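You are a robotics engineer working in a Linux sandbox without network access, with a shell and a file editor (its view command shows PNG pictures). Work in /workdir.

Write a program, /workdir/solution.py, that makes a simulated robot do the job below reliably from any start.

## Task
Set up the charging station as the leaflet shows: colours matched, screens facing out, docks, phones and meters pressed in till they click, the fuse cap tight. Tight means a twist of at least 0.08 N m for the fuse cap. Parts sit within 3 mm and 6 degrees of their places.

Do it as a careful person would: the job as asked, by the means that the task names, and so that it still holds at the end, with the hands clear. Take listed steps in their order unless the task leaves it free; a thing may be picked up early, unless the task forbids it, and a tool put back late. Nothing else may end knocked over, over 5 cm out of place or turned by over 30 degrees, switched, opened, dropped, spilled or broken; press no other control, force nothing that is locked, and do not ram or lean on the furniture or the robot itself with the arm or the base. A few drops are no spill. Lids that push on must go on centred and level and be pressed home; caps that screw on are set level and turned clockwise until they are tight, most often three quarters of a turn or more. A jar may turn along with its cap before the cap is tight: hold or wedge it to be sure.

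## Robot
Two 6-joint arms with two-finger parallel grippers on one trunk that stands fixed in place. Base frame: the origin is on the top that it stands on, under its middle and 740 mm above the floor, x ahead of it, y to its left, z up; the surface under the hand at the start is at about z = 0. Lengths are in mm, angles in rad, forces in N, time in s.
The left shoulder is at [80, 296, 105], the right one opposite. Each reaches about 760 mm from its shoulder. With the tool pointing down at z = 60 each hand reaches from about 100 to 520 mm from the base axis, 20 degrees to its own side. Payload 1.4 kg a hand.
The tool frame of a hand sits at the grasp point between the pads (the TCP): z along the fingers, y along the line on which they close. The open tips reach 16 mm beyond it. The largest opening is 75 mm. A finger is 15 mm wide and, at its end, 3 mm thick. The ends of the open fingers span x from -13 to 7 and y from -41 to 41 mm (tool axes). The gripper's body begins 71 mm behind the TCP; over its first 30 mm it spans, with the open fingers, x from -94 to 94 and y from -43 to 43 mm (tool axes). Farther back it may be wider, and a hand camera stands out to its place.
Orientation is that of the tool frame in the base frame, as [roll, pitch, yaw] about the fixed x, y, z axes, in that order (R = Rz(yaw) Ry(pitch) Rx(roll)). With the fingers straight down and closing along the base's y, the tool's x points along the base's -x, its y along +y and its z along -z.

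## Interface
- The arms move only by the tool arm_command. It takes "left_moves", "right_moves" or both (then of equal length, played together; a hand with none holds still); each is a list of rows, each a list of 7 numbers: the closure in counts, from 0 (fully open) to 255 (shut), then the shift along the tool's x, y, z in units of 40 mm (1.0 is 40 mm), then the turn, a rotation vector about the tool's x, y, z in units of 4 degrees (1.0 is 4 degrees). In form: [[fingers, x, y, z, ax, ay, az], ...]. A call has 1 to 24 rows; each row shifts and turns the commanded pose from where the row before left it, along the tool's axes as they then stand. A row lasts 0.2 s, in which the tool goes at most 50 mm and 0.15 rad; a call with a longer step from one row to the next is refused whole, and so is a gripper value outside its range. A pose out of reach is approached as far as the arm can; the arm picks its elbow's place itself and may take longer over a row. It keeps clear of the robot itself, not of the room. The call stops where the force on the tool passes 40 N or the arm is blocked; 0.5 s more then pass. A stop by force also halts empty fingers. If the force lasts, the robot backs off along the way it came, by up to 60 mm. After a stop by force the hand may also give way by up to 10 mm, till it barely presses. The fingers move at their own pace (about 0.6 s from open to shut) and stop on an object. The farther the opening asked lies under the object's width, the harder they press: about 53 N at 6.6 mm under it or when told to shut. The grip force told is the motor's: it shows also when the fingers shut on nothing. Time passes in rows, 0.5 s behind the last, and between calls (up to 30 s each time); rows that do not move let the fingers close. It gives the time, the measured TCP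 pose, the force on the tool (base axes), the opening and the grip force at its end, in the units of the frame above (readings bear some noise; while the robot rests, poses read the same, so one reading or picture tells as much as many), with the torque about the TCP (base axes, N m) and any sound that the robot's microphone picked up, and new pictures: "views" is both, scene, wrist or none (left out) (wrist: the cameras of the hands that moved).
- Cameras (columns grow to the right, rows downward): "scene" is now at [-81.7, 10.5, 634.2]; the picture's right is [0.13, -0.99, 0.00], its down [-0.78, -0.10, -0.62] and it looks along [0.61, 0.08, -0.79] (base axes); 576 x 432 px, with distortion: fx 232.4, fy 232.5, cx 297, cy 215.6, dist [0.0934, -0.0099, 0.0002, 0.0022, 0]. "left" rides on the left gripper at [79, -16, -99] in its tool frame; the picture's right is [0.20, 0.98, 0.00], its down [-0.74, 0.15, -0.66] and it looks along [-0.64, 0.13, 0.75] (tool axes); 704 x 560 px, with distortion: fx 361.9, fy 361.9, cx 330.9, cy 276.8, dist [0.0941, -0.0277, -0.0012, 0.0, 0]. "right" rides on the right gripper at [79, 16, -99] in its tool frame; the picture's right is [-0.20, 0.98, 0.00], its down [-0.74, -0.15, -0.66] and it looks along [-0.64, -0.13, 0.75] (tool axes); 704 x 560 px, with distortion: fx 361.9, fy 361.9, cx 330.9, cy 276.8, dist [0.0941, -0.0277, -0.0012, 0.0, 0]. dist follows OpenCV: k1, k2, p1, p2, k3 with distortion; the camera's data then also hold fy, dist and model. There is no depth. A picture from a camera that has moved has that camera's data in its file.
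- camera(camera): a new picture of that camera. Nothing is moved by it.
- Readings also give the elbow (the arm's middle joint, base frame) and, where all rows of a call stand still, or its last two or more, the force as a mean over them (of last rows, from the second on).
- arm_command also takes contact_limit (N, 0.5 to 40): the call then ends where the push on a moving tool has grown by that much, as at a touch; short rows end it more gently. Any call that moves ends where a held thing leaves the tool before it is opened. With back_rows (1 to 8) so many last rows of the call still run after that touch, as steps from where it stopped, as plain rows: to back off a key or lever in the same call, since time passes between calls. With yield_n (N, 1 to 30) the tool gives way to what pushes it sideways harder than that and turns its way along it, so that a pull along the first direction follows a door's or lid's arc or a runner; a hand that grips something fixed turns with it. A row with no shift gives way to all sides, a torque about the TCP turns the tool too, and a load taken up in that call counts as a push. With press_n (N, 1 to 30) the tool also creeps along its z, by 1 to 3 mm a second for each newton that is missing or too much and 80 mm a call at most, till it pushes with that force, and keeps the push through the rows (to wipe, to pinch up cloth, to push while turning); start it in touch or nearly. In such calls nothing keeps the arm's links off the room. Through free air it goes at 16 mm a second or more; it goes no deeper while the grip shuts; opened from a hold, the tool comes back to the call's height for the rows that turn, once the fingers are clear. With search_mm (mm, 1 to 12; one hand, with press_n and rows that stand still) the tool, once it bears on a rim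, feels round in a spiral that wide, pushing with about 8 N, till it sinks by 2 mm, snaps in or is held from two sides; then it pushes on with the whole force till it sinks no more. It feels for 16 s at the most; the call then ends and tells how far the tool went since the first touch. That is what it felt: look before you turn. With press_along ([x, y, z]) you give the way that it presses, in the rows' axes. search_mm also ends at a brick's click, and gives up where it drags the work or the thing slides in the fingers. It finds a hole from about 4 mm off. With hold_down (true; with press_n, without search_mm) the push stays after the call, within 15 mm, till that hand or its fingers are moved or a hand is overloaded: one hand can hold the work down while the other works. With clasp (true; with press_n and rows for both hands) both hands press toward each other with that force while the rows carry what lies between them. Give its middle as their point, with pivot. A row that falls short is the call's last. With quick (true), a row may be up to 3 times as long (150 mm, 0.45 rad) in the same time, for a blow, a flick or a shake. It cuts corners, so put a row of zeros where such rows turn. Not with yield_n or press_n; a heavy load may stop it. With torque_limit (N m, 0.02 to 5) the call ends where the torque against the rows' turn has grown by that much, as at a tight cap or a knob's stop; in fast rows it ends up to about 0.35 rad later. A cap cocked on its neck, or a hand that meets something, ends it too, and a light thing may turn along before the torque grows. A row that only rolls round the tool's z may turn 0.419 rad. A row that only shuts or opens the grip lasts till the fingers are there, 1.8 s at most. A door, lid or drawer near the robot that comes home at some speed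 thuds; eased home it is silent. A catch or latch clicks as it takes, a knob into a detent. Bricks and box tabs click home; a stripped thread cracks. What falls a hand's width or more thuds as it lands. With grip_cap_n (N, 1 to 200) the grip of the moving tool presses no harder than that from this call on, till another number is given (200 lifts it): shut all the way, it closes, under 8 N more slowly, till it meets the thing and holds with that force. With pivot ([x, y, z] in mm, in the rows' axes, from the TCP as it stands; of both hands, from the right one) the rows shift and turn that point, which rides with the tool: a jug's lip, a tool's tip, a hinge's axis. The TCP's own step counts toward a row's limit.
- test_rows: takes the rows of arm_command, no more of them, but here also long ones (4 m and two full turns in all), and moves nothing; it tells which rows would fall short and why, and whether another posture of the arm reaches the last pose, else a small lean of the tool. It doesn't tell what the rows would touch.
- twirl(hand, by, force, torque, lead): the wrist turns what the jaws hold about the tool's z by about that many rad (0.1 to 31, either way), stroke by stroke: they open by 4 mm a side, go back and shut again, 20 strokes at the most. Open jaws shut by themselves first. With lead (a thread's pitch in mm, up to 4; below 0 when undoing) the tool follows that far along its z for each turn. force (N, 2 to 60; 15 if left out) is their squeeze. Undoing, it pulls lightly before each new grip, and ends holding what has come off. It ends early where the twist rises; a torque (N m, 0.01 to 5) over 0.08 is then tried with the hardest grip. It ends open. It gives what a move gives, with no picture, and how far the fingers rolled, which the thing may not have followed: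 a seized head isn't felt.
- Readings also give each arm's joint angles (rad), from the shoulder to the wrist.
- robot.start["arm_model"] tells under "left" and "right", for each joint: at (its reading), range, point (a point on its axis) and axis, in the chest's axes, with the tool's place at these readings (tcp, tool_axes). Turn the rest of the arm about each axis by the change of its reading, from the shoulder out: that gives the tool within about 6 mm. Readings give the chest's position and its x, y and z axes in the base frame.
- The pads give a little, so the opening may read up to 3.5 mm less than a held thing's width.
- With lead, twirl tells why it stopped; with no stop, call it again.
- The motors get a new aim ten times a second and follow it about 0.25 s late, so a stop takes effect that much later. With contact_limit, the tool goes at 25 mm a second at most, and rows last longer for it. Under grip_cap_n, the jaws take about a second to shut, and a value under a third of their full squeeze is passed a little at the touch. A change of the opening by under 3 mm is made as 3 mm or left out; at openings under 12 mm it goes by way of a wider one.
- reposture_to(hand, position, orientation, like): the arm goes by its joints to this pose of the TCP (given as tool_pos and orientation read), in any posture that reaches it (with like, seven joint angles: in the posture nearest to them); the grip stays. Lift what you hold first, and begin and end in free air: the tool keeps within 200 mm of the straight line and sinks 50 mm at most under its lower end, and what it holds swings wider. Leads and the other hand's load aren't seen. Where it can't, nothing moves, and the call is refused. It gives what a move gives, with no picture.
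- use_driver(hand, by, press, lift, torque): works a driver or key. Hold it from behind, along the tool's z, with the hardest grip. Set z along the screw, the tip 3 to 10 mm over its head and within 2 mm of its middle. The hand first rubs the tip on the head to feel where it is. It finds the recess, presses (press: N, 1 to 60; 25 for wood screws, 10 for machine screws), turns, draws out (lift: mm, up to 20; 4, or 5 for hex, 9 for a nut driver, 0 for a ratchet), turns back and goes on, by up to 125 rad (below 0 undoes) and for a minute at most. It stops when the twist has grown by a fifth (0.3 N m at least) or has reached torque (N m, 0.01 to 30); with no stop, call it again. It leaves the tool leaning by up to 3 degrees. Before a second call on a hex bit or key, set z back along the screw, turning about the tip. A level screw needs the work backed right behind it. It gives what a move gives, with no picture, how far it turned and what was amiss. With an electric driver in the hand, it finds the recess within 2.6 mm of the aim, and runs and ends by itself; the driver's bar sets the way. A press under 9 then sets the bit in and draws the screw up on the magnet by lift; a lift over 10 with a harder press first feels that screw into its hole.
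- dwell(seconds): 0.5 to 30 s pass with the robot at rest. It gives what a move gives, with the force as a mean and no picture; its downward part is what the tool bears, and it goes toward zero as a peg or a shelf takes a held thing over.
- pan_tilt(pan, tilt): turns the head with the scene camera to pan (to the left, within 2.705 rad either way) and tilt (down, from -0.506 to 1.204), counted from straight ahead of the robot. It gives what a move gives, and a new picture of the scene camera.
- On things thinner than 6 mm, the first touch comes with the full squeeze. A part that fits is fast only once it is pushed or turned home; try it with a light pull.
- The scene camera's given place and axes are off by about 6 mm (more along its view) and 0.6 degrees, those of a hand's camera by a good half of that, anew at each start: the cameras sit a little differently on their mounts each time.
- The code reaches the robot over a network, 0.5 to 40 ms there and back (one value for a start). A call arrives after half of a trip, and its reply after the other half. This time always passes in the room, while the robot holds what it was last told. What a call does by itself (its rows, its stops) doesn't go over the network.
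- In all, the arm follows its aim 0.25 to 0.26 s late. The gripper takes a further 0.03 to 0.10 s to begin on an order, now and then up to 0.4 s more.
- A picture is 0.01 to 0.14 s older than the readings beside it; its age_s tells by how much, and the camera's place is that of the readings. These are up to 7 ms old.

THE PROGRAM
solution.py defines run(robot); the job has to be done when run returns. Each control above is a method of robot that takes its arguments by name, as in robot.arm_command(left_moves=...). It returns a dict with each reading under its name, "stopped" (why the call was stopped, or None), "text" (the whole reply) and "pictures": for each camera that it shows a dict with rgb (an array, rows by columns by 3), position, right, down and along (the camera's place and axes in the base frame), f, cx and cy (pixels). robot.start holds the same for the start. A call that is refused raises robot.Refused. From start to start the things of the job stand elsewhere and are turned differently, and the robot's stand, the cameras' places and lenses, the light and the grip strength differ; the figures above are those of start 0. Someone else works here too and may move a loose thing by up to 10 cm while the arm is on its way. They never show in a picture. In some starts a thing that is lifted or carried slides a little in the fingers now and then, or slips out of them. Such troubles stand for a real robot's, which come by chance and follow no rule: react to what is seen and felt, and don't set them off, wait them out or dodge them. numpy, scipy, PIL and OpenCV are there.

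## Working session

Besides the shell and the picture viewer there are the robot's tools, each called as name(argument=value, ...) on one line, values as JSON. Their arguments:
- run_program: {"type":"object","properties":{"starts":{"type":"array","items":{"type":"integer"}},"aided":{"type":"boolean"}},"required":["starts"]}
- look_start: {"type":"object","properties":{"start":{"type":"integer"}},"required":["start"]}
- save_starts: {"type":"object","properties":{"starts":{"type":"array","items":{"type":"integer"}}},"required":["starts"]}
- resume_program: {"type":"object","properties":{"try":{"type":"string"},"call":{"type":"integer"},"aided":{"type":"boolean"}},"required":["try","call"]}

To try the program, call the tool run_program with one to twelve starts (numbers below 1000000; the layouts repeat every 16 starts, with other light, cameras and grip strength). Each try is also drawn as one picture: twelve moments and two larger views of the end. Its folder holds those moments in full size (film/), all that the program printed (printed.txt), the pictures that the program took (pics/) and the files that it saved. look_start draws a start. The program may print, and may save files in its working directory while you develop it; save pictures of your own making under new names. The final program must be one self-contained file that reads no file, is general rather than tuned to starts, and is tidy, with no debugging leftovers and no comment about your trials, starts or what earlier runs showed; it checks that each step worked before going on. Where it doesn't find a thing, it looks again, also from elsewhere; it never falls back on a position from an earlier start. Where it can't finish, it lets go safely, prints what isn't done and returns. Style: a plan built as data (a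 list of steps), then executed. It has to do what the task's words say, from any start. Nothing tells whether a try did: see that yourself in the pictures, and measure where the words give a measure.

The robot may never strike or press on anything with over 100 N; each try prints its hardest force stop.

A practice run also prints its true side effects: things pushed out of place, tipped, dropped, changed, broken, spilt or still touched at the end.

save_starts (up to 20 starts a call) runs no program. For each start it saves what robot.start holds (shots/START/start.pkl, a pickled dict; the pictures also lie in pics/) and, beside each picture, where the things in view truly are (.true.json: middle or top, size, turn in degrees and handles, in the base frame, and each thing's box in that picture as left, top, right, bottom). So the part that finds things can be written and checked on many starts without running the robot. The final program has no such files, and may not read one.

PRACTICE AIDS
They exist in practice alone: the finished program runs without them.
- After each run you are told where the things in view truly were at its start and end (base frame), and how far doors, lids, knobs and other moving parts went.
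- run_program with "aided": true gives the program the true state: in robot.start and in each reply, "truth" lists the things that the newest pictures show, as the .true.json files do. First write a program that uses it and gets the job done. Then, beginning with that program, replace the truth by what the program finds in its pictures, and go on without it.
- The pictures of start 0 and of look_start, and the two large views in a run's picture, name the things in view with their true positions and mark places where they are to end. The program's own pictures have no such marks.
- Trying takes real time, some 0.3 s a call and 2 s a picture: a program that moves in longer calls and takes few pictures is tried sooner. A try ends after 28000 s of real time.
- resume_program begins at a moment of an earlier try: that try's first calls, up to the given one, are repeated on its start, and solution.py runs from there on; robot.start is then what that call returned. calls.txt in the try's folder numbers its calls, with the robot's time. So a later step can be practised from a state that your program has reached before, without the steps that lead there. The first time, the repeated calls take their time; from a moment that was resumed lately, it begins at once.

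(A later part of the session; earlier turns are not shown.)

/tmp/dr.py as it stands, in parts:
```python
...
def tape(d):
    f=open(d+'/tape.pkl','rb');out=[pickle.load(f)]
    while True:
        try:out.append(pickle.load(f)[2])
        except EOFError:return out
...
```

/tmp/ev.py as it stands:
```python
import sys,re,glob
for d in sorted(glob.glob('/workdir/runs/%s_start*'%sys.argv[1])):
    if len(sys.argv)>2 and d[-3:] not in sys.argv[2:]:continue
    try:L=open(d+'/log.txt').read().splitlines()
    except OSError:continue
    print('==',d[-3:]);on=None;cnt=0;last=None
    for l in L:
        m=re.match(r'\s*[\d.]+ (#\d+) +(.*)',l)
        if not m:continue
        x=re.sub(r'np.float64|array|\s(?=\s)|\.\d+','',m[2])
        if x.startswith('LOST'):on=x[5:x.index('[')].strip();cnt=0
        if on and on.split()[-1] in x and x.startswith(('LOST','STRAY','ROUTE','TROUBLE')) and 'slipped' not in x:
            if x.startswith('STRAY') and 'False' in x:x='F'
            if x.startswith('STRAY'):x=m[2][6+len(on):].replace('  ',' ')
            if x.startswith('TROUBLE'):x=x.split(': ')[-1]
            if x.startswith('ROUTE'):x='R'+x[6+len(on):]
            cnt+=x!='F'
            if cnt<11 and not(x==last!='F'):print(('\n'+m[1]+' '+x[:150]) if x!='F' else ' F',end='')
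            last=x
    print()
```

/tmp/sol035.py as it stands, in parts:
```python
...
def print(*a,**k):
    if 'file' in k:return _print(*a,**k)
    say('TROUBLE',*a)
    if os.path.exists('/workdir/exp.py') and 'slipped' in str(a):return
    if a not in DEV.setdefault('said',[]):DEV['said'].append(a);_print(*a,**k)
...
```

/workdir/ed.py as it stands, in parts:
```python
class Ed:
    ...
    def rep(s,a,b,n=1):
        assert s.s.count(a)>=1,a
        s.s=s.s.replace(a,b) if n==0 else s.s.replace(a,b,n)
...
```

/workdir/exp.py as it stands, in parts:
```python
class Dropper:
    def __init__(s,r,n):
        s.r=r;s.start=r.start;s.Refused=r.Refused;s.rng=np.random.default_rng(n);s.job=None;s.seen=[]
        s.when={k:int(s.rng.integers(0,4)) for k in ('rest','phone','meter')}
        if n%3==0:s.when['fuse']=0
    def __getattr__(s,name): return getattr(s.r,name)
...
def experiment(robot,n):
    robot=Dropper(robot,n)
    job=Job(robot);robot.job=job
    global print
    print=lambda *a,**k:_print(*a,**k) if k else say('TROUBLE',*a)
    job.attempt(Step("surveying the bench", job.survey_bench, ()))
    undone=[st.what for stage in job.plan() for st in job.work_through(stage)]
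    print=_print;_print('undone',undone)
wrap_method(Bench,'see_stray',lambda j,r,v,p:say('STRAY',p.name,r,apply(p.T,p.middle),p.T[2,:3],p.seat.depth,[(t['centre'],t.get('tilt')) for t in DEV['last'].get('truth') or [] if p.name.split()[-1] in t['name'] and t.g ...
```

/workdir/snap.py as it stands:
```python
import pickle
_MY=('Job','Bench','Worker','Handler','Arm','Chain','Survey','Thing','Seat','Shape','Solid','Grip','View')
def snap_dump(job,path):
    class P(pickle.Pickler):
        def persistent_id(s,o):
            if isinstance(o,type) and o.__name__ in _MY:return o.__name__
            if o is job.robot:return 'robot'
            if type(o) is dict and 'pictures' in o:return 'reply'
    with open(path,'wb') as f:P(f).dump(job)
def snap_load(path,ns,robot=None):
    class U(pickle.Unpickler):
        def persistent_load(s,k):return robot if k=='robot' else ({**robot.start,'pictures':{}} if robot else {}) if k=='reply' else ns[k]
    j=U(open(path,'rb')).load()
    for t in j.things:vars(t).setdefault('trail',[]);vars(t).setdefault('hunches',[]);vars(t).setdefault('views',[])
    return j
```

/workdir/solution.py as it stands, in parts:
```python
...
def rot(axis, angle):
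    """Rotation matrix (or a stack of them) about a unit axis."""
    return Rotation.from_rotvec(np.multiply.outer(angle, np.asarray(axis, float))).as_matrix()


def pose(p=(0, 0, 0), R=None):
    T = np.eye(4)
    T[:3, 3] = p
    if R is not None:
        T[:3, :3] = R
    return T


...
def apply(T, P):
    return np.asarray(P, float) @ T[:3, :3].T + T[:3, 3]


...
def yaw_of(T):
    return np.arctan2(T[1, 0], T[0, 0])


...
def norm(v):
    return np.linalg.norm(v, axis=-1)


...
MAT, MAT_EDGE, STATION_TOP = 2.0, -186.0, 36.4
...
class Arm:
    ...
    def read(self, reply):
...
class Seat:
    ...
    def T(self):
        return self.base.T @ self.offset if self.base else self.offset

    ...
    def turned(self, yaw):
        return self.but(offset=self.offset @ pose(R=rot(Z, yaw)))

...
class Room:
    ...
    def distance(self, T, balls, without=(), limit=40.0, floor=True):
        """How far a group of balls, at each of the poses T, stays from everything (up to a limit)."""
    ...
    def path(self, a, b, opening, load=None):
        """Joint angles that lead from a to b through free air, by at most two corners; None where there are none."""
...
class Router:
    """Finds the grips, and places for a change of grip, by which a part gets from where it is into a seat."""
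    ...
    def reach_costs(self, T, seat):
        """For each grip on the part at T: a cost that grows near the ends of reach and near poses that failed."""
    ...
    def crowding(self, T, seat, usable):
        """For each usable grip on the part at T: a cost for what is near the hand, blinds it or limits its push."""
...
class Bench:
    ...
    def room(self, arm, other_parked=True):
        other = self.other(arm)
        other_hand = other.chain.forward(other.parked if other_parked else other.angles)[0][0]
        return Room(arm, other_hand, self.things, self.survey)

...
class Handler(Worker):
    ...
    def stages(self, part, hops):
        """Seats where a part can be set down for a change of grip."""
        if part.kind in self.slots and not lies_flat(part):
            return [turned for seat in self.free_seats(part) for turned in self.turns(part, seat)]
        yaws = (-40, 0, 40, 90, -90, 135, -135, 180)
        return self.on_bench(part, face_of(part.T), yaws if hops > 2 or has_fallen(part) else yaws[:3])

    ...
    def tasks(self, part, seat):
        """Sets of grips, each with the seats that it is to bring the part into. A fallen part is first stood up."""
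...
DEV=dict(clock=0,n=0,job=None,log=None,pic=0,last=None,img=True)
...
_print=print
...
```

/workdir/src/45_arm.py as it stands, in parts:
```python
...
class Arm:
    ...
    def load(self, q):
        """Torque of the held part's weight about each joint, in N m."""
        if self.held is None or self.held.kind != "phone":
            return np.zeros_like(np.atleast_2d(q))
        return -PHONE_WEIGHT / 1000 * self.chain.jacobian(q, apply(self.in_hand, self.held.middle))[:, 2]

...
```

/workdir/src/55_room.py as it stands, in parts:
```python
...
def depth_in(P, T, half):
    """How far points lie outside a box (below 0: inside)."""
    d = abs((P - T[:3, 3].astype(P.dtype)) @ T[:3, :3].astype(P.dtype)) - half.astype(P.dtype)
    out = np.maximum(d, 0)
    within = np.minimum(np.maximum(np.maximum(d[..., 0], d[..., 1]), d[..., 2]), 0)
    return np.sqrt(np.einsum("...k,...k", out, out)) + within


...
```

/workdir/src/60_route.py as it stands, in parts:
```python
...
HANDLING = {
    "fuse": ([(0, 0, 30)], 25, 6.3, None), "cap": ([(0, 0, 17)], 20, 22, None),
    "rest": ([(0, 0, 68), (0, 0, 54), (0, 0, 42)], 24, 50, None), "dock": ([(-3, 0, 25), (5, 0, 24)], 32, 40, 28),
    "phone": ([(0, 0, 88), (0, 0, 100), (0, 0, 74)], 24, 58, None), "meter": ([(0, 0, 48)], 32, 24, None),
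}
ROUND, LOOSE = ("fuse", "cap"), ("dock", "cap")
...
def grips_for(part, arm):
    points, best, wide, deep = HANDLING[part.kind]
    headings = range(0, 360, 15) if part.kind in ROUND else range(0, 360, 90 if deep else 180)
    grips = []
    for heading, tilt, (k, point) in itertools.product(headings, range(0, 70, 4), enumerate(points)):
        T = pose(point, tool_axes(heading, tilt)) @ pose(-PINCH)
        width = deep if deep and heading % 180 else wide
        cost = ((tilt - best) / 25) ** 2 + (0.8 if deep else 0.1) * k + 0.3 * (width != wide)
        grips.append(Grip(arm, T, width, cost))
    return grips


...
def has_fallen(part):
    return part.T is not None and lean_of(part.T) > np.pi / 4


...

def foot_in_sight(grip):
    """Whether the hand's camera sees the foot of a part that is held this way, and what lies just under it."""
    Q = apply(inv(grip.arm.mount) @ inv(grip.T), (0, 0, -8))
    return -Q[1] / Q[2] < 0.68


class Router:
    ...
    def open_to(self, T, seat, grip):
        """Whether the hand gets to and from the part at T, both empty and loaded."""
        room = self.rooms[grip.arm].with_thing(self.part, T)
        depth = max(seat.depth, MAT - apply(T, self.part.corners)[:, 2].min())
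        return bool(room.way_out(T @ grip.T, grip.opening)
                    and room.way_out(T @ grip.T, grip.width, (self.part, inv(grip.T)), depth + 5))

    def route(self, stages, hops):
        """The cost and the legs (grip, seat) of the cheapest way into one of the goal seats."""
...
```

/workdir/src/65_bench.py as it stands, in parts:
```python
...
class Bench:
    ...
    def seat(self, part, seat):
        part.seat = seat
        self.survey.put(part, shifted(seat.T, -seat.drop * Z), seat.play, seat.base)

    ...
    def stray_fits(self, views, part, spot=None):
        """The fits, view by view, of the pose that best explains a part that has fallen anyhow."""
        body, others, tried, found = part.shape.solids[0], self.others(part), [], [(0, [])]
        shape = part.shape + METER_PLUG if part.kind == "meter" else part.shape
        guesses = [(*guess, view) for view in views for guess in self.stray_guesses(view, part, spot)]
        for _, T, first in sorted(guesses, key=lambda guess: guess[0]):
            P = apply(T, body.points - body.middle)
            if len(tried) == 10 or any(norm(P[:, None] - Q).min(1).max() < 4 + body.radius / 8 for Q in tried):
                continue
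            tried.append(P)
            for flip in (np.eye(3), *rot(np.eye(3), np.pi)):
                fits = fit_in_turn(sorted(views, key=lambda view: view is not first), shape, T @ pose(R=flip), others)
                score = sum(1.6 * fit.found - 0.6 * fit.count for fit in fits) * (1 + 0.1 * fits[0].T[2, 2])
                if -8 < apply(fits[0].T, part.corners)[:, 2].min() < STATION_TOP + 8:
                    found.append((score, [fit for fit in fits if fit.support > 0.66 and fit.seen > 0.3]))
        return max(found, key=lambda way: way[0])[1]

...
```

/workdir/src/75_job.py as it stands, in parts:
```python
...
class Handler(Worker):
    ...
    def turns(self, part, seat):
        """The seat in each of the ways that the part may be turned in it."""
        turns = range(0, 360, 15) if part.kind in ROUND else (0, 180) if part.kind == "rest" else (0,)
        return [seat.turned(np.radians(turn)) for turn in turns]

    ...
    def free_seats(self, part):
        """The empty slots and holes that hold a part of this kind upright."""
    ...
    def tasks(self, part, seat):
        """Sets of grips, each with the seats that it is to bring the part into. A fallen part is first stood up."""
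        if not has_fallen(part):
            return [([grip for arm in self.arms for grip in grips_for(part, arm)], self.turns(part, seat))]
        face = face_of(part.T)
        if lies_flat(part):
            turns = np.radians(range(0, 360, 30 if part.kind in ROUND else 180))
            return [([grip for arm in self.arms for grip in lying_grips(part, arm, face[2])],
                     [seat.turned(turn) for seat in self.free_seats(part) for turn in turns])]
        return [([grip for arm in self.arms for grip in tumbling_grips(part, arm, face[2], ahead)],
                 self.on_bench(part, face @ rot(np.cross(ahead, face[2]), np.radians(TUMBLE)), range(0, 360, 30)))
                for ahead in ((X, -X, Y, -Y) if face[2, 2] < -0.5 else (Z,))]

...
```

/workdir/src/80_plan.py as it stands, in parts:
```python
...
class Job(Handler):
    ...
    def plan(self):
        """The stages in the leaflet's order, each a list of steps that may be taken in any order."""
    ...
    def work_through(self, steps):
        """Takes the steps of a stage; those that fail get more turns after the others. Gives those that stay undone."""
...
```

```bash
cd /workdir; cat src/55_room.py; sed -n 1,94p src/70_worker.py
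```

```text
# ---------------------------------------------------------------- things, seats and free space

FREE, BENCH_TOP = 14.0, 1.2
FACES = [np.eye(3), *(rot(axis, way * np.pi / 2) for axis in (Y, X) for way in (-1, 1)), rot(Y, np.pi)]


def block(x, y, z, T=np.eye(4)):
    """A box between the given bounds, as the pose of its middle and its half sizes."""
    low, high = np.array([x, y, z], float).T
    return T @ pose((low + high) / 2), (high - low) / 2


def depth_in(P, T, half):
    """How far points lie outside a box (below 0: inside)."""
    d = abs((P - T[:3, 3].astype(P.dtype)) @ T[:3, :3].astype(P.dtype)) - half.astype(P.dtype)
    out = np.maximum(d, 0)
    within = np.minimum(np.maximum(np.maximum(d[..., 0], d[..., 1]), d[..., 2]), 0)
    return np.sqrt(np.einsum("...k,...k", out, out)) + within


def skin(T, half, spacing, radius=0.0):
    """Balls (x, y, z, radius) over the surface of a box."""
    grid = np.array(list(itertools.product(*[np.linspace(-1, 1, int(2 * h / spacing) + 2) for h in half])))
    P = apply(T, grid[abs(grid).max(1) == 1] * half)
    return np.c_[P, np.full(len(P), radius)]


@functools.lru_cache
def hand_balls(side, opening):
    """Groups of balls that cover a hand: each finger, the body and the camera."""
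    finger = []
    for z in np.arange(16, -60, -4.5):
        far = np.interp(-z, (-16, 10, 25, 37, 45, 52, 58), (-7, -25, -39, -52, -67, -84, -95))
        thick, spare = np.interp(-z, (-16, 10, 48, 60), (3, 7.5, 19, 21)), np.interp(-z, (0, 60), (0, 2))
        finger += [(x, thick + opening / 2, z, spare) for x in np.linspace(far, 7, int((7 - far) / 7) + 2)]
        finger += [(far, y + opening / 2, z, spare) for y in np.arange(0, thick - 1, 5)] + [(7, opening / 2, z, 0)]
    body = skin(*block((-89, 3), (-38, 38), (-100, -68)), 13, 9)
    camera = np.array([87, -16 if side == "left" else 16, -108, 26.0])
    stalk = np.linspace((-20, 0, -130, 15), camera - (0, 0, 0, 11), 7)
    motor = [(-44, 0, z, 42) for z in (-115, -140, -166)]
    return [np.array(finger), np.array(finger) * (1, -1, 1, 1), body, np.r_[[camera], stalk, motor]]


@functools.lru_cache
def guard_balls(side, opening):
    """The balls round a hand that the robot itself keeps off the arm's own foot and upper arm."""
    finger = [(0, 2, 10, 17), (0, 2, -15, 17), (0, 10, -50, 24), (-40, 10, -50, 24), (-85, 10, -55, 24)]
    body = [(87, -16 if side == "left" else 16, -103, 29), (35, 0, -116, 20), (-44, 0, -140, 26)]
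    return np.array([(x, s * (y + opening / 2), z, r) for x, y, z, r in finger for s in (-1, 1)]
                    + [(x, y, -84, 14) for x in (-80, -44, -8) for y in (-30, 30)] + body)


def off_line(P, a, b):
    """How far points lie from the stretch between a and b."""
    share = np.clip(((P - a) * (b - a)).sum(-1) / norm(b - a) ** 2, 0, 1)
    return norm(P - a - share[..., None] * (b - a))


class Thing:
    """Anything on the bench.

    T is its pose (None while unknown), seat what it stands in, trail where it was picked up, hunches the poses
    that pictures have hinted at and views the latest pictures taken in search of it.
    """

    def __init__(self, name, kind, shape):
        self.name, self.kind, self.shape = name, kind, shape
        self.T = self.seat = None
        self.trail, self.hunches, self.views = [], [], []
        self.blocks = [block(*np.c_[solid.points.min(0), solid.points.max(0)]) for solid in shape.solids]
        if kind == "leaflet":
            self.blocks = [block((-3, 60), (-218, 218), (0, 306), pose(R=rot(Y, np.radians(31.8))))]
        self.corners = np.concatenate([solid.points for solid in shape.solids])
        self.middle = (self.corners.min(0) + self.corners.max(0)) / 2
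        self.radius = norm(self.corners - self.middle).max()
        self.balls = np.concatenate([skin(T, half, self.radius / 8 + 2) for T, half in self.blocks])
        self.roughness = spread(0.1, 0.06) if kind == "station" else spread(0.3, np.degrees(0.3 / self.radius))


class Seat:
    """A place for a part on a base thing (None: the bench).

    The hand sets the part in by depth; let go, it sinks by drop. The way in is narrow from the height mouth down.
    A part is to end in its home.
    """

    def __init__(self, base, offset, depth=0.0, play=spread((1.5, 1.5, 0.5), (1, 1, 3)), home=False, clicks=False,
                 drop=0.0, mouth=None):
        self.base, self.offset, self.depth, self.play = base, offset, depth, play
        self.home, self.clicks, self.drop, self.mouth = home, clicks, drop, mouth or depth

    @property
    def T(self):
        return self.base.T @ self.offset if self.base else self.offset

    def but(self, **changes):
        other = copy.copy(self)
        vars(other).update(changes)
        return other

    def turned(self, yaw):
        return self.but(offset=self.offset @ pose(R=rot(Z, yaw)))

    def loosely(self):
        """The same place for a part that is not pressed home."""
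        short = 2.0 * self.clicks
        return self.but(offset=shifted(self.offset, short * Z), depth=self.depth - short, mouth=self.mouth - short,
                        home=False, clicks=False)

    def same(self, other):
        return other is not None and other.base is self.base and norm(other.offset[:2, 3] - self.offset[:2, 3]) < 1


def at_home(part):
    return part.seat is not None and part.seat.home


def face_of(T):
    """Of the ways that a part can lie, the one nearest to a pose."""
    return max(FACES, key=lambda face: face[2] @ T[2, :3])


def resting(part, R, spot, yaw):
    """The pose of a part that is turned by R and then by yaw, and touches the ground at a spot."""
    R = rot(Z, yaw) @ R
    return pose(spot - np.r_[R[:2] @ part.middle, (part.corners @ R[2]).min()], R)


class Room:
    """What an arm has to keep off. The fixed parts are given from the station, which stands among them."""

    AROUND_STATION = [block((-900, 900), (-900, 900), (-200, -STATION_TOP + MAT)),
                      block((330, 500), (-900, 900), (-50, 900)), block((-900, 500), (-800, -630), (-50, 900)),
                      block((-250, 330), (520, 900), (-50, 70)), block((130, 330), (500, 900), (-50, 230)),
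                      block((5, 35), (-218, 182), (-40, -26))]
    AROUND_ROBOT = [block((-130, 55), (-50, 50), (0, 700)), block((10, 105), (255, 345), (0, 140)),
                    block((10, 105), (-345, -255), (0, 140))]

    def __init__(self, arm, other_hand, things, survey):
        self.arm, station = arm, things[0]
        self.blocks = [(None, station.T @ T, half) for T, half in self.AROUND_STATION]
        self.blocks += [(None, T, half) for T, half in self.AROUND_ROBOT]
        self.blocks.append((None, *block((-100, 115), (-70, 70), (-215, 20), other_hand)))
        for thing in things:
            if thing.T is not None:
                grow = np.clip(1.5 * survey.sway(thing, station) - 3, 0, 20) * np.array([1, 1, 0.2])
                self.blocks += [(thing, thing.T @ T, half + grow) for T, half in thing.blocks]

    def with_thing(self, thing, T):
        """The same room with one thing elsewhere."""
        room = copy.copy(self)
        room.blocks = [b for b in self.blocks if b[0] is not thing] + [(thing, T @ B, half) for B, half in thing.blocks]
        return room

    def distance(self, T, balls, without=(), limit=40.0, floor=True):
        """How far a group of balls, at each of the poses T, stays from everything (up to a limit)."""
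        out = np.full(len(T), limit)
        middle = (balls[:, :3].min(0) + balls[:, :3].max(0)) / 2
        centres, size = T[:, :3, :3] @ middle + T[:, :3, 3], (norm(balls[:, :3] - middle) + balls[:, 3]).max()
        P = (balls[:, :3] @ T[:, :3, :3].transpose(0, 2, 1) + T[:, None, :3, 3]).astype(np.float32)
        for thing, place, half in self.blocks[not floor:]:
            if thing is None or thing not in without:
                near = depth_in(centres, place, half) < size + out
                if near.any():
                    out[near] = np.minimum(out[near], (depth_in(P[near], place, half) - balls[:, 3]).min(1))
        return out

    def off_itself(self, q, opening):
        """How far the hand stays from where the robot would halt it for its own arm's sake."""
        T, joints, _ = self.arm.chain.forward(self.arm.motor_angles(q))
        balls, foot = guard_balls(self.arm.side, round(opening)), joints[0, 0] * (1, 1, 0)
        P = balls[:, :3] @ T[:, :3, :3].transpose(0, 2, 1) + T[:, None, :3, 3]
        off = np.minimum(off_line(P, foot, foot + 82 * Z) - 66, off_line(P, joints[:, [1]], joints[:, [2]]) - 38)
        return (off - balls[:, 3]).min(1)

    def push_lacking(self, q, point, opening):
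        """By how many N a push down on a point falls short, because its aim comes too near the arm itself."""
        _, joints, axes = self.arm.chain.forward(q)
        give = np.cross(point - joints, axes)[..., 2] / 1000 * (1 / STIFFNESS + SAG)
        halted = [self.off_itself(q + force * give, opening) < 0 for force in range(10, 35, 4)]
        return 4 * np.logical_or.accumulate(halted).sum(0)

    def clearance(self, q, opening, load=None, without=()):
        """How far the arm stays from everything. load: a part and its pose in the hand."""
        T, joints, _ = self.arm.chain.forward(q)
        without = (*without, load[0]) if load else without
        out = np.min([self.distance(T, balls, without) for balls in hand_balls(self.arm.side, round(opening))], 0)
        links = np.stack([joints[:, 2], (joints[:, 2] + joints[:, 3]) / 2, joints[:, 3], joints[:, 4]], 1)
        out = np.minimum(out, np.min([depth_in(links, place, half) for _, place, half in self.blocks], (0, 2)) - 42)
        out = np.minimum(out, self.off_itself(q, opening))
        return np.minimum(out, self.distance(T @ load[1], load[0].balls, without)) if load else out

    def way_out(self, T, opening, load=None, rise=0.0, least=1.0):
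        """Tool poses that lead from T, first straight up by rise, into free air; None where there are none."""
        start = shifted(T, rise * Z)
        if rise:
            q, margin = self.arm.solve([shifted(T, h * Z) for h in np.linspace(0, rise, 4)])
            if margin.min() < 0.01 or self.clearance(q, opening, without=load[:1] if load else ()).min() < least:
                return None
        back = unit((T[:3, 0] - T[:3, 2]) * (1, 1, 0))
        ways = unit([Z, Z + 0.5 * back, -T[:3, 2], Z + 1.2 * back, 0.3 * Z + back])
        lengths = np.arange(0, 130, 6.0)
        q, margin = self.arm.solve([shifted(start, way * length) for way in ways for length in lengths])
        clear = np.where(margin > 0.01, self.clearance(q, opening, load), -9).reshape(len(ways), -1)
        fine = np.minimum.accumulate(clear, 1) >= np.minimum(least, clear[:, :1] - 0.3)
        cost = np.where(fine & (clear > FREE + 2), lengths + 8 * np.arange(len(ways))[:, None], np.inf)
        way, length = np.unravel_index(cost.argmin(), cost.shape)
        found = np.isfinite(cost.min()) and clear[0, 0] > least - 3
        return [start, shifted(start, ways[way] * lengths[length])] if found else None

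    def passable(self, a, b, opening, load, least):
        count = int(travel(a, b) / 14) + 2
        return all(self.clearance(np.linspace(a, b, count)[part], opening, load).min() > least
                   for part in (slice(count // 2 % 6, None, 6), slice(None)))

    def path(self, a, b, opening, load=None):
        """Joint angles that lead from a to b through free air, by at most two corners; None where there are none."""
        least = min(FREE, self.clearance([a, b], opening, load).min() - 2)
        if self.passable(a, b, opening, load, least):
            return [b]
        chance, count = np.random.default_rng(0), 260
        T = self.arm.chain.forward(a + (b - a) * chance.uniform(-0.2, 1.2, (count, 1)).clip(0, 1))[0]
        T[:, :3, 3] += chance.normal((-0.6, 0, 1), 0.9, (count, 3)) * chance.uniform(20, 110, (count, 1))
        q, margin = self.arm.solve(T)
        q = np.r_[q[margin > 0.03], self.arm.parked + chance.normal(0, 0.3, (30, 6))]
        q = q[(self.clearance(q, opening, load) > FREE + 8) & (self.arm.chain.margin(q) > 0.03)]
        q = q[np.argsort(travel(a, q) + travel(q, b))]
        first, last = [], []
        for corner in q[:90]:
            ends = [self.passable(corner, end, opening, load, least) for end in (a, b)]
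            if all(ends):
                return [corner, b]
            pairs = [(corner, other) for other in last if ends[0]] + [(other, corner) for other in first if ends[1]]
            for one, two in sorted(pairs, key=lambda pair: travel(*pair))[:3]:
                if self.passable(one, two, opening, load, least):
                    return [one, two, b]
            first, last = first + [corner] * ends[0], last + [corner] * ends[1]
        return None


def travel(a, b):
    """Roughly how far the hand goes between two sets of joint angles, in mm."""
    return norm((b - a) * (450, 420, 380, 260, 200, 130))


# ---------------------------------------------------------------- moving about and looking

PATROL = [(x, y, -25) for x, ys in ((-130, (300, 100, -100, -300)), (90, (-320, -100, 100, 320))) for y in ys]


class Worker(Bench):
    """Moves the arms about the bench and finds what is not where it was believed to be."""

    def travel(self, arm, goal, opening=None, look=False):
        """Takes a hand through free air to joint angles, with the other one out of the way."""
        other = self.other(arm)
        if travel(other.angles, other.parked) > 60:
            self.park(other)
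        self.move(arm, goal, opening, look)

    def move(self, arm, goal, opening=None, look=False):
        room, load = self.room(arm, other_parked=False), (arm.held, arm.in_hand) if arm.held else None
        if room.clearance(arm.angles, arm.opening, load)[0] < FREE - 5:
            way = room.way_out(arm.tool, arm.opening, load, least=-30) or [shifted(arm.tool, 30 * Z)]
            if not arm.comes_free(way[-1], 0.25, 10):
                arm.settle()
                raise Trouble("the hand is caught")
        arm.settle()
        path = room.path(arm.angles, goal, max(arm.opening, opening or 0), load)
        if path is None:
            raise Trouble("there is no free way for the hand")
        if arm.follow(path, 0.7 if load else 1.0, opening=opening, look=look):
            raise Trouble("the arm was stopped on its way")

    def park(self, arm):
        self.move(arm, arm.parked)

    def viewpoint(self, point, distance, arms, taken):
        """The best place (arm, joint angles, eye) from which a hand sees a point, away from those taken."""
        places, spots = [], point + 12 * np.r_[np.eye(3), -np.eye(3)[:2]]
        screens = [(solid, inv(thing.T)) for thing in self.things
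                   if thing.T is not None and norm(apply(thing.T, thing.middle) - point) > 20
                   for solid in thing.shape.solids if thing.T[2, 3] + solid.points[:, 2].max() > point[2] + 5]
        ways = np.array(list(itertools.product((-50, -25, 0, 25, 50), range(0, 61, 12), range(-100, 101, 25),
                                               (1, 1.3, 1.7))))
        for arm in arms:
            reach = point - arm.chain.points[0]
            bearing = np.degrees(np.arctan2(reach[1], reach[0]))
            T = np.array([pose(point, tool_axes(bearing + turn, tilt) @ rot(Z, np.radians(roll)))
                          @ pose(-far * distance * Z) for turn, tilt, roll, far in ways])
            (q, margin), eyes = arm.solve(T), (T @ arm.mount)[:, :3, 3]
            fine = (margin > 0.08) & np.all([norm(eyes - eye) > 80 for eye in taken], 0)
            if fine.any():
                fine[fine] = self.room(arm).clearance(q[fine], WIDEST) > 28
            slant = np.degrees(np.arccos(unit(eyes - point)[:, 2]))
            cost = 2 * ways[:, 3] + ((slant - 38) / 30) ** 2 + abs(ways[:, 2]) / 150 + abs(ways[:, 0]) / 100
            cost += norm(reach) / 150 + travel(arm.angles, q) / 1500
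            hidden = np.zeros((len(spots), len(T)), bool)
            for (solid, back), (k, spot) in itertools.product(screens, enumerate(spots)):
                hidden[k] |= solid.hides(apply(back, spot), apply(back, eyes))
            places += zip((cost + 5 * hidden.mean(0))[fine], itertools.repeat(arm), q[fine], eyes[fine])
        return min(places, key=lambda place: place[0])[1:] if places else None

    def views_of(self, target, distance, count, arms=None):
        """Up to count views from different sides of a point, or of a thing where it is believed to be at the time."""
        taken = []
        for _ in range(count):
            point = apply(target.T, target.middle) if isinstance(target, Thing) else target
            place = self.viewpoint(point, distance, arms or self.arms, taken)
            if place is None:
                return
            arm, angles, eye = place
            taken.append(eye)
            try:
                self.travel(arm, angles, WIDEST, look=True)
            except Trouble:
                continue
            self.mount_camera(arm)
            yield self.hand_view(arm)

    def head_views(self):
        """Views of the whole bench, with the arms out of the way in one manner after another."""
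        for swing, pan, tilt in ((0, 0.12, 1.0), (-0.45, 0.3, 1.1), (0.5, -0.1, 0.9)):
            for arm in self.arms:
                goal = arm.parked + swing * np.eye(6)[0] * (1 if arm.side == "left" else -0.4)
                if travel(arm.angles, goal) > 60:
                    self.move(arm, goal) if self.station.T is not None else arm.follow(goal, look=True)
            yield self.head_view(pan, tilt)

    def survey_bench(self):
        """Lifts the hands out of the way and finds the station, the racks and the loose parts."""
        for arm in self.arms:
            arm.follow(np.r_[arm.line(pose(arm.tool[:3, 3] + (-10, 0, 75), tool_axes(0, 25))), [arm.parked]], look=True)
            self.mount_camera(arm)
        for view in self.head_views():
            if self.station.T is None:
                if not self.spot_station(view):
```

```bash
cd /workdir; cat > /tmp/sp.py <<'E'
import sys,pickle,time,glob,re
sys.path.insert(0,'/workdir')
exec(open('/workdir/solution.py').read())
DEV['log']=open('/dev/null','w');DEV['img']=False
for d in sorted(glob.glob('runs/039_start*')):
    if not os.path.exists(d+'/log.txt'):continue
    last=None
    for l in open(d+'/log.txt'):
        m=re.match(r'\s*[\d.]+ #(\d+) +STRAY (.*?) True \[(.*?)\] \[(.*?)\] (\S+) (.*)',l)
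        if not m:continue
        n=int(m[1]);mid=np.array(m[3].split(),float)
        if not os.path.exists('%s/snap/%d.pkl'%(d,n)):continue
        j=snap_load('%s/snap/%d.pkl'%(d,n),globals())
        ps=[p for p in j.things if p.name==m[2] and p.T is not None and norm(apply(p.T,p.middle)-mid)<1]
        if not ps or last is not None and norm(last-mid)<6:continue
        last=mid;p=ps[0];room=j.room(j.arms[0]);P=apply(p.T,p.balls[:,:3])
        free=room.distance(np.array([pose(x) for x in P]),np.zeros((1,4)),[p])
        ways=rot(Z,np.arange(12)*np.pi/6)@X
        out=[]
        for tol in (5,8,12):
            feet=P[free<tol]-mid
            out.append((feet@ways.T).max(0).min() if len(feet) else -99)
        _print(d[-3:],n,m[2],mid.round(),p.T[2,:3].round(1),'free %.0f'%free.min(),np.round(out),m[6][:70])
E
python /tmp/sp.py
```

```text
174 53 fuse [353. 166.  40.] [1.  0.  0.2] free 13 [-99 -99 -99] []
174 133 back rest [494. -39.   6.] [1.  0.  0.1] free 0 [33. 33. 33.] [([499.0, -42.0, 4.0], 90)]
174 183 back rest [523.  -8.  55.] [-0.6 -0.8 -0.2] free 17 [-99 -99 -99] [([500.0, -28.0, 4.0], 90)]
174 257 back rest [509.  96.  56.] [-0.6 -0.4  0.7] free 15 [-99 -99 -99] [([500.0, -28.0, 4.0], 90)]
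174 548 meter [381. 337.  41.] [ 1. -0.  0.] free -3 [13. 13. 13.] [([379.0, 333.0, 42.0], 90)]
176 156 back rest [ 506. -145.   53.] [-0.7 -0.   0.7] free 17 [-99 -99 -99] [([313.0, -207.0, 4.0], 90)]
176 1210 meter [353. -13.  21.] [-0.8  0.2  0.6] free -3 [13. 15. 16.] [([341.0, -2.0, 23.0], 52)]
177 53 fuse [369. 106.  19.] [ 0.8 -0.   0.6] free -11 [4. 5. 7.] [([346.0, -257.0, 5.0], 90)]
177 114 back rest [ 446. -226.   22.] [ 0.9  0.4 -0.1] free -0 [24. 24. 24.] [([443.0, -231.0, 17.0], 85)]
177 335 red phone [432. 170.  67.] [0.  0.9 0.5] free 0 [7. 7. 7.] [([434.0, 165.0, 67.0], 59)]
177 440 meter [ 306. -290.   41.] [-0.  0.  1.] free -9 [7. 7. 7.] []
178 237 back rest [ 462. -126.   42.] [ 0.6 -0.1  0.8] free 4 [-28. -23. -20.] []
178 262 back rest [ 563. -133.   45.] [-0.   0.8  0.6] free -12 [3. 3. 3.] []
178 571 yellow phone [516. 413.  91.] [-0.  0.  1.] free -0 [10. 10. 10.] []
178 624 meter [180. -78.  41.] [-0.  0.  1.] free -8 [8. 8. 8.] []
179 2269 meter [392. 228.  39.] [-1.   0.1 -0. ] free -1 [15. 15. 15.] [([404.0, 221.0, 42.0], 90)]
180 28 fuse [ 400. -118.   19.] [0.1 0.  1. ] free 0 [2. 2. 3.] []
180 520 blue phone [318. 187.   8.] [1. 0. 0.] free -3 [43. 43. 44.] [([300.0, 194.0, 7.0], 90)]
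180 627 meter [395. 113.  46.] [-0. -1. -0.] free -2 [8. 8. 8.] [([378.0, 122.0, 48.0], 90)]
181 227 back rest [ 512. -120.   26.] [ 0.9 -0.1  0.5] free -0 [31. 32. 33.] [([516.0, -117.0, 24.0], 62)]
181 314 back rest [ 519. -121.   23.] [ 0.9 -0.   0.5] free -2 [28. 28. 28.] [([520.0, -119.0, 22.0], 62)]
181 625 yellow phone [409. 118.  98.] [-0. -0.  1.] free -1 [6. 6. 6.] []
181 767 meter [ 338. -124.   44.] [-0.6 -0.4 -0.6] free -0 [-22. -18.  -5.] [([355.0, -130.0, 14.0], 90)]
```

```bash
cd /workdir; python /tmp/ev.py 039 177 180 179| cut -c1-170 | head -70; grep -n "RANGE\|range" src/40_chain.py | head; python - <<'E'
import pickle
s=pickle.load(open('/workdir/runs/039_start177/tape.pkl','rb'))
m=s['arm_model']['left'];print([j['range'] for j in (m['joints'] if 'joints' in m else [])] or m)
E
```

```text
== 177

#24 LOST fuse [ 361 -254 88] F F F F
#53  True [368.92 105.65 19.31] [ 0.8 -0.  0.61] 35.0 [([346.0, -257.0, 5.0], 90)]
#53 no grip was found for the fuse
#53 no fuse got into its seat
#53 no grip was found for the fuse
#53 no fuse got into its seat
#53 the fuse is not in its place
#110 LOST back rest [ 486 -175 55] F
#114  True [ 446.37 -225.92  21.64] [ 0.91 0.39 -0.1 ] 25.0 [([443.0, -231.0, 17.0], 85)]
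#114 no grip was found for the back rest
#114 R [ 508 -300 7] -12 [('right', 't28 z68 w50', ([462, -41]))]
#140 no back rest got into its seat
#140 no grip was found for the back rest
#140 no back rest got into its seat
#331 LOST red phone [439 127 96 ] F
#335  True [431.54 170.3  66.56] [0.03 0.86 0.51] 5.0 [([434.0, 165.0, 67.0], 59)]
#335 R [434 223 34] -2 [('left', 't85 z62 w10', ([314, 215])), ('right', 't65 z62 w10', ([ 453, -118]))]
#349 R [313 216 31] -40 [('right', 't65 z62 w10', ([ 453, -118 ]))]
#372 no grip was found for the red phone
#372 no grip was found for the blue phone
#372 Rone [518 259 6 ] -2 [('left', 't28 z100 w58', ([450, 37]))]
#436 LOST meter [ 335 -269 62] F
#440  True [ 306.17 -290.05  40.81] [-0. 0. 1.] 15.0 []
#440 R [ 306 -290 9] 4 [('right', 't36 z48 w24', ([383 , 36]))]
#461 R [ 297 -194 9] 5 [('right', 't36 z48 w24', ([385, -41 ]))]
#483 R [ 301 -242 9] 5 [('right', 't32 z48 w24', ([ 386, -119]))]
== 179

#275 LOST back rest [455 -17 57]
#277 R [442 -7 16] 4 [('right', 't32 z68 w50', ([455, -18]))]
#281 the back rest was not where it had been
#281 R [439 -8 18 ] 6 [('left', 't32 z68 w50', ([455, -18 ]))]
#290 the fingers missed the back rest
#297 R [437 -8 13] 6 [('right', 't20 z42 w50', ([455. , -18]))]
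#304 the fingers missed the back rest
#307 no grip was found for the back rest
#1116 LOST blue dock [265 -15 102]
#1120 R [152 -2 26] 180 [('right', 't162 z8 w28', ([189, 77]))]
#1135 R [189 52 21] 173 [('left', 't63 z17 w28', ([260. , 117]))]
#1153 R [264 122 2] 123 [('left', 't16 z25 w28', ([433, -16]))]
#1236 TROUBLE the blue dock did not go into its seat; trying another way
#1245 R [264 123 1] 122 [('right', 't32 z25 w40', ([214, 89])), ('right', 't12 z25 w28', ([433, -16 ]))]
#1263 R [214 89 2] -0 [('right', 't12 z25 w28', ([433, -16]))]
#1270 TROUBLE the way to the seat of the blue dock is blocked; trying another way
#1279 R [215 88 1 ] 0 [('left', 't36 z25 w28', ([433, -16]))]
#1366 TROUBLE the blue dock did not go into its seat; trying another way
#2258 LOST meter [371 216 55] F
#2269  True [391.8 227.52 39.43] [-1.  0.06 -0.01] 5.0 [([404.0, 221.0, 42.0], 90)]
#2269 no grip was found for the meter
#2269 R [283 -41 9] 10 [('left', 't32 z48 w24', ([371, 216]))]
#2303 R [292 -88 9] 10 [('left', 't36 z48 w24', ([373, 138]))]
#2328 R [ 301 -135 9] 10 [('right', 't36 z48 w24', ([375, 60]))]
#2353 no meter got into its seat
#2353 no grip was found for the meter
== 180

#24 LOST fuse [431 -72 65] F
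#28  True [ 400.03 -117.56  18.98] [0.12 0.  0.99] 5.0 []
#28 R [ 401 -117 3] 11 [('right', 't24 z30 w6', ([451, -38]))]
#67 R cap [ 171 -200 2] -0 [('right', 't24 z17 w22', ([451, -39]))]
#505 LOST blue phone [430 140 127] F F F F F
#520  True [318.47 187.41  8.02] [1.  0.04 0.01] 40.0 [([300.0, 194.0, 7.0], 90)]
#520 R [378 202 7] -56 [('left', 't90 z62 w58', ([363 , 413])), ('left', 't75 z62 w58', ([467, 171]))]
#534 R [362 413 6] 22 [('left', 't75 z62 w58', ([467, 171]))]
#559 no grip was found for the blue phone
#559 no grip was found for the yellow phone
#559 no grip was found for the blue phone
#616 LOST meter [399 95 58] F
15:        self.home, self.range = np.array(model["at"])[JOINTS], np.array(model["range"])[JOINTS]
57:        return sum((np.cross(centre[:, None] - p, -9.81e-3 * kg * Z) * axes).sum(2) * (np.arange(6) <= k + 1)
61:        """Joint angles, elbow up, and by how much they stay within their ranges (below 0: out of reach)."""
81:        q = self.range.mean(1) + wrap(q - self.range.mean(1))
85:        return np.minimum(q - self.range[:, 0], self.range[:, 1] - q).min(-1)
92:        """Joint angles within their ranges, with the arm drawn in where the elbow would be all but straight."""
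94:        return np.clip(q, self.range[:, 0] + 0.004, self.range[:, 1] - 0.004)
{'at': [0.01134, 0.07627, 0.0, 1.75406, 1.31982, 1.56015, 0.01623], 'range': [[-2.58309, 3.01942], [-1.53589, 2.05949], [0.0, 0.0], [0.03491, 3.05433], [-1.53589, 1.53589], [0.03491, 3.10669], [-2.05949, 2.05949]], 'point': [[60.0, 300.0, -40.9], [80.0, 299.7, 0.0], [80.0, 299.7, 0.0], [100.1, 299.5, 263.3], [352.3, 296.6, 258.4], [391.2, 296.2, 184.1], [351.4, 296.3, 149.1]], 'axis': [[0.0, 0.0, -1.0], [0.0114, 0.9999, 0.0], [0.0, 0.0, 0.0], [0.0114, 0.9999, 0.0], [0.0114, 0.9999, 0.0], [0.9999, -0.0114, -0.0085], [0.0086, 0.0105, 0.9999]], 'slides': [False, False, False, False, False, False, False], 'tcp': [306.2, 294.7, 18.5], 'tool_axes': [[-1.0, -0.0048, 0.0087], [-0.0049, 0.9999, -0.0105], [-0.0086, -0.0105, -0.9999]]}
```

```bash
cd /workdir; cp -r src src_039; cat > /tmp/e.py <<'E'
import sys;sys.path.insert(0,'/workdir')
from ed import Ed
with Ed('60_route.py') as e:
    e.rep('(0, 0, 74)], 24, 58, None), "meter": ([(0, 0, 48)], 32, 24, None),','(0, 0, 74)], 24, 58, 10), "meter": ([(0, 0, 48)], 32, 24, 12),')
    e.rep('''    points, best, wide, deep = HANDLING[part.kind]
    headings''','''    """Grips on an upright part. A phone or meter is taken by its faces only to turn it about."""
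    points, best, wide, deep = HANDLING[part.kind]
    deep = deep if part.kind == "dock" or part.T[0, 0] < 0 else None
    headings''')
with Ed('55_room.py') as e:
    e.rep('''    def off_itself(self''','''    def bears(self, part, T):
        """Whether a part would lie still in a pose: it sinks into nothing and is held up all round its middle."""
        P = apply(T, part.balls[:, :3])
        free = np.min([depth_in(P, place, half) for thing, place, half in self.blocks if thing is not part], 0)
        reach = (P[free < 10] - apply(T, part.middle)) @ (rot(Z, np.arange(12) * np.pi / 6) @ X).T
        return free.min() > -10.5 and (reach > 0).any(0).all()

    def off_itself(self''')
with Ed('65_bench.py') as e:
    e.rep('''                if -8 < apply(fits[0].T, part.corners)[:, 2].min() < STATION_TOP + 8:
                    found.append((score, [fit for fit in fits if fit.support > 0.66 and fit.seen > 0.3]))
''','''                fits = [fit for fit in fits if fit.support > 0.66 and fit.seen > 0.3]
                if fits and (spot is None or self.room(self.arms[0]).bears(part, fits[-1].T)):
                    found.append((score, fits))
''')
E
python /tmp/e.py; python build.py; cat > /tmp/r2.py <<'E'
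import sys,pickle,time,glob,re
sys.path.insert(0,'/workdir')
exec(open('/workdir/solution.py').read())
DEV['log']=sys.stdout;DEV['img']=False
for d,n,bay in (('177',372,'red'),('180',559,'blue')):
    j=snap_load('runs/039_start%s/snap/%d.pkl'%(d,n),globals())
    for b,p in j.phones.items():_print(b,p.T[:3,3].round(),np.degrees(yaw_of(p.T)).round(),p.seat.base and p.seat.base.name,p.seat.home)
    t0=time.time()
    try:j.route([j.phones[bay]],j.seats['phone',bay])
    except Trouble as e:_print(e)
    _print(time.time()-t0)
E
python /tmp/r2.py
```

```text
2717 lines
red [ 453. -119.   49.] -179.0 blue dock False
yellow [518. 259.   7.] -2.0 phone rack False
green [452. -41.  49.] 2.0 green dock True
blue [467. 261.   7.] -2.0 phone rack False
no grip was found for the red phone
0.03095865249633789
red [469. 249.  47.] -2.0 red dock True
yellow [507. 365.   6.] 6.0 phone rack False
green [466.  93.  48.] -2.0 green dock True
blue [468. 172.  48.] 180.0 yellow dock False
no grip was found for the blue phone
0.03098917007446289
```

```bash
cd /workdir; cat > /tmp/r2.py <<'E'
import sys,pickle,time,glob,re
sys.path.insert(0,'/workdir')
exec(open('/workdir/solution.py').read())
DEV['log']=sys.stdout;DEV['img']=False
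for d,n,bay in (('177',372,'red'),('180',559,'blue')):
    j=snap_load('runs/039_start%s/snap/%d.pkl'%(d,n),globals());part=j.phones[bay]
    rooms={arm:j.room(arm) for arm in j.arms}
    grips,goals=j.tasks(part,j.seats['phone',bay])[0];R=Router(part,grips,goals,rooms,j.setbacks)
    nm=lambda g:(g.arm.side[0],int(np.degrees(np.arctan2(-g.T[0,1],g.T[1,1])).round()),int(np.degrees(np.arccos(-g.T[2,2])).round()))
    for T,s in [(part.T,part.seat)]+[(s.T,s) for s in goals+j.stages(part,2)]:
        c=R.reach_costs(T,s);c1=R.crowding(T,s,np.isfinite(c))
        D={}
        for g,a,b in zip(grips,c,c1):
            if np.isfinite(a):D.setdefault(nm(g)[:2],set()).add((nm(g)[2],np.isfinite(b)))
        _print(s.base.name,T[:3,3].round(),{k:(min(v)[0],max(v)[0],sum(b for _,b in v).item()) for k,v in D.items()})
E
python /tmp/r2.py
```

```text
blue dock [ 453. -119.   49.] {('l', 90): (48, 68, 2), ('l', 180): (52, 68, 5), ('r', 180): (16, 68, 14), ('r', -90): (24, 68, 12)}
red dock [449. 115.  47.] {('l', 0): (12, 68, 15), ('l', -90): (20, 68, 13), ('r', 0): (52, 68, 5), ('r', 90): (48, 68, 0)}
phone rack [362. 264.   9.] {('l', 0): (0, 68, 18), ('l', 90): (0, 32, 9), ('l', -90): (0, 48, 13), ('r', 90): (56, 68, 4)}
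phone rack [414. 263.   8.] {('l', 0): (0, 68, 18), ('l', 90): (0, 24, 7), ('l', -90): (0, 44, 12), ('r', 90): (64, 68, 2)}
yellow dock [468. 172.  48.] {('l', 90): (44, 64, 0), ('l', 180): (16, 68, 13), ('r', 180): (68, 68, 1), ('r', -90): (60, 68, 0)}
blue dock [464.  16.  48.] {('l', 0): (28, 68, 10), ('l', -90): (36, 68, 5), ('r', 0): (32, 68, 9), ('r', 90): (40, 68, 8)}
phone rack [351. 348.   7.] {('l', 0): (0, 68, 18), ('l', 90): (0, 32, 9), ('l', -90): (0, 24, 7)}
phone rack [403. 354.   7.] {('l', 0): (4, 68, 17), ('l', 90): (0, 28, 8), ('l', -90): (0, 16, 5)}
phone rack [455. 360.   6.] {('l', 0): (8, 68, 16)}
```

```bash
cd /workdir; cat > /tmp/e.py <<'E'
import sys;sys.path.insert(0,'/workdir')
from ed import Ed
with Ed('60_route.py') as e:
    e.rep('part.kind == "dock" or part.T[0, 0] < 0 else None','part.kind == "dock" or faces_away(part) else None')
    e.rep('''def foot_in_sight(''','''def faces_away(part):
    return part.T is not None and part.T[0, 0] < 0


def foot_in_sight(''')
with Ed('75_job.py') as e:
    e.rep('''        turns = range(0, 360, 15) if part.kind in ROUND else (0, 180) if part.kind == "rest" else (0,)
''','''        either_way = part.kind == "rest" or not seat.home and (has_fallen(part) or faces_away(part))
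        turns = range(0, 360, 15) if part.kind in ROUND else (0, 180) if either_way else (0,)
''')
    e.rep('''            turns = np.radians(range(0, 360, 30 if part.kind in ROUND else 180))
''','')
    e.rep('[seat.turned(turn) for seat in self.free_seats(part) for turn in turns])]','[turned for seat in self.free_seats(part) for turned in self.turns(part, seat)])]')
E
python /tmp/e.py; python build.py; cat > /tmp/r2.py <<'E'
import sys,pickle,time,glob,re
sys.path.insert(0,'/workdir')
exec(open('/workdir/solution.py').read())
DEV['log']=sys.stdout;DEV['img']=False
for d,n,bay in (('177',372,'red'),('180',559,'blue')):
    j=snap_load('runs/039_start%s/snap/%d.pkl'%(d,n),globals())
    t0=time.time()
    try:j.route([j.phones[bay]],j.seats['phone',bay])
    except Trouble as e:_print(e)
    _print(time.time()-t0)
for d,n,kind in (('181',767,'meter'),('179',2269,'meter'),('177',114,'rest'),('180',627,'meter')):
    j=snap_load('runs/039_start%s/snap/%d.pkl'%(d,n),globals());part=[p for p in j.things if p.kind==kind and has_fallen(p)][0]
    rooms={arm:j.room(arm) for arm in j.arms}
    grips,goals=j.tasks(part,j.seats[kind,'red'])[0];R=Router(part,grips,goals,rooms,j.setbacks)
    c=R.reach_costs(part.T,part.seat);c1=R.crowding(part.T,part.seat,np.isfinite(c))
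    _print(d,kind,len(grips),np.isfinite(c).sum(),np.isfinite(c1).sum(),sum(R.open_to(part.T,part.seat,g) for g,k in zip(grips,c1) if np.isfinite(k)))
E
python /tmp/r2.py
```

```text
2721 lines
   0.0 #0 ROUTE red phone [ 453.32 -118.67   48.52] -179 [('right', 't60 z88 w10', array([362.48, 264.35])), ('left', 't16 z88 w10', array([362.48, 264.35])), ('left', 't28 z88 w58', array([448.96, 115.38]))]
0.7996253967285156
   0.0 #0 ROUTE blue phone [467.7  171.56  47.64] 180 [('left', 't36 z88 w58', array([351.17, 348.14])), ('left', 't12 z88 w10', array([351.17, 348.14])), ('left', 't36 z88 w58', array([464.48,  15.66]))]
0.3390183448791504
181 meter 600 19 3 2
179 meter 600 245 0 0
177 rest 600 75 0 0
180 meter 400 140 61 47
```

```bash
cd /workdir; python - <<'E'
s=open('exp.py').read()
s=s.replace("""s.when={k:int(s.rng.integers(0,4)) for k in ('rest','phone','meter')}
        if n%3==0:s.when['fuse']=0""","""s.kind=('phone','rest','meter','phone')[n%4];s.when={s.kind:int(s.rng.integers(0,4))}""")
s=s.replace("""undone=[st.what for stage in job.plan() for st in job.work_through(stage)]""","""P=job.plan();P=P[:1]+P[4:{'rest':6,'phone':8,'meter':9}[robot.kind]]+P[9:]
    undone=[st.what for stage in P for st in job.work_through(stage)]""")
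s=s.replace("_print('undone',undone)","_print(robot.kind,'undone',undone)")
open('exp.py','w').write(s)
E
```

```text
(no output)
```

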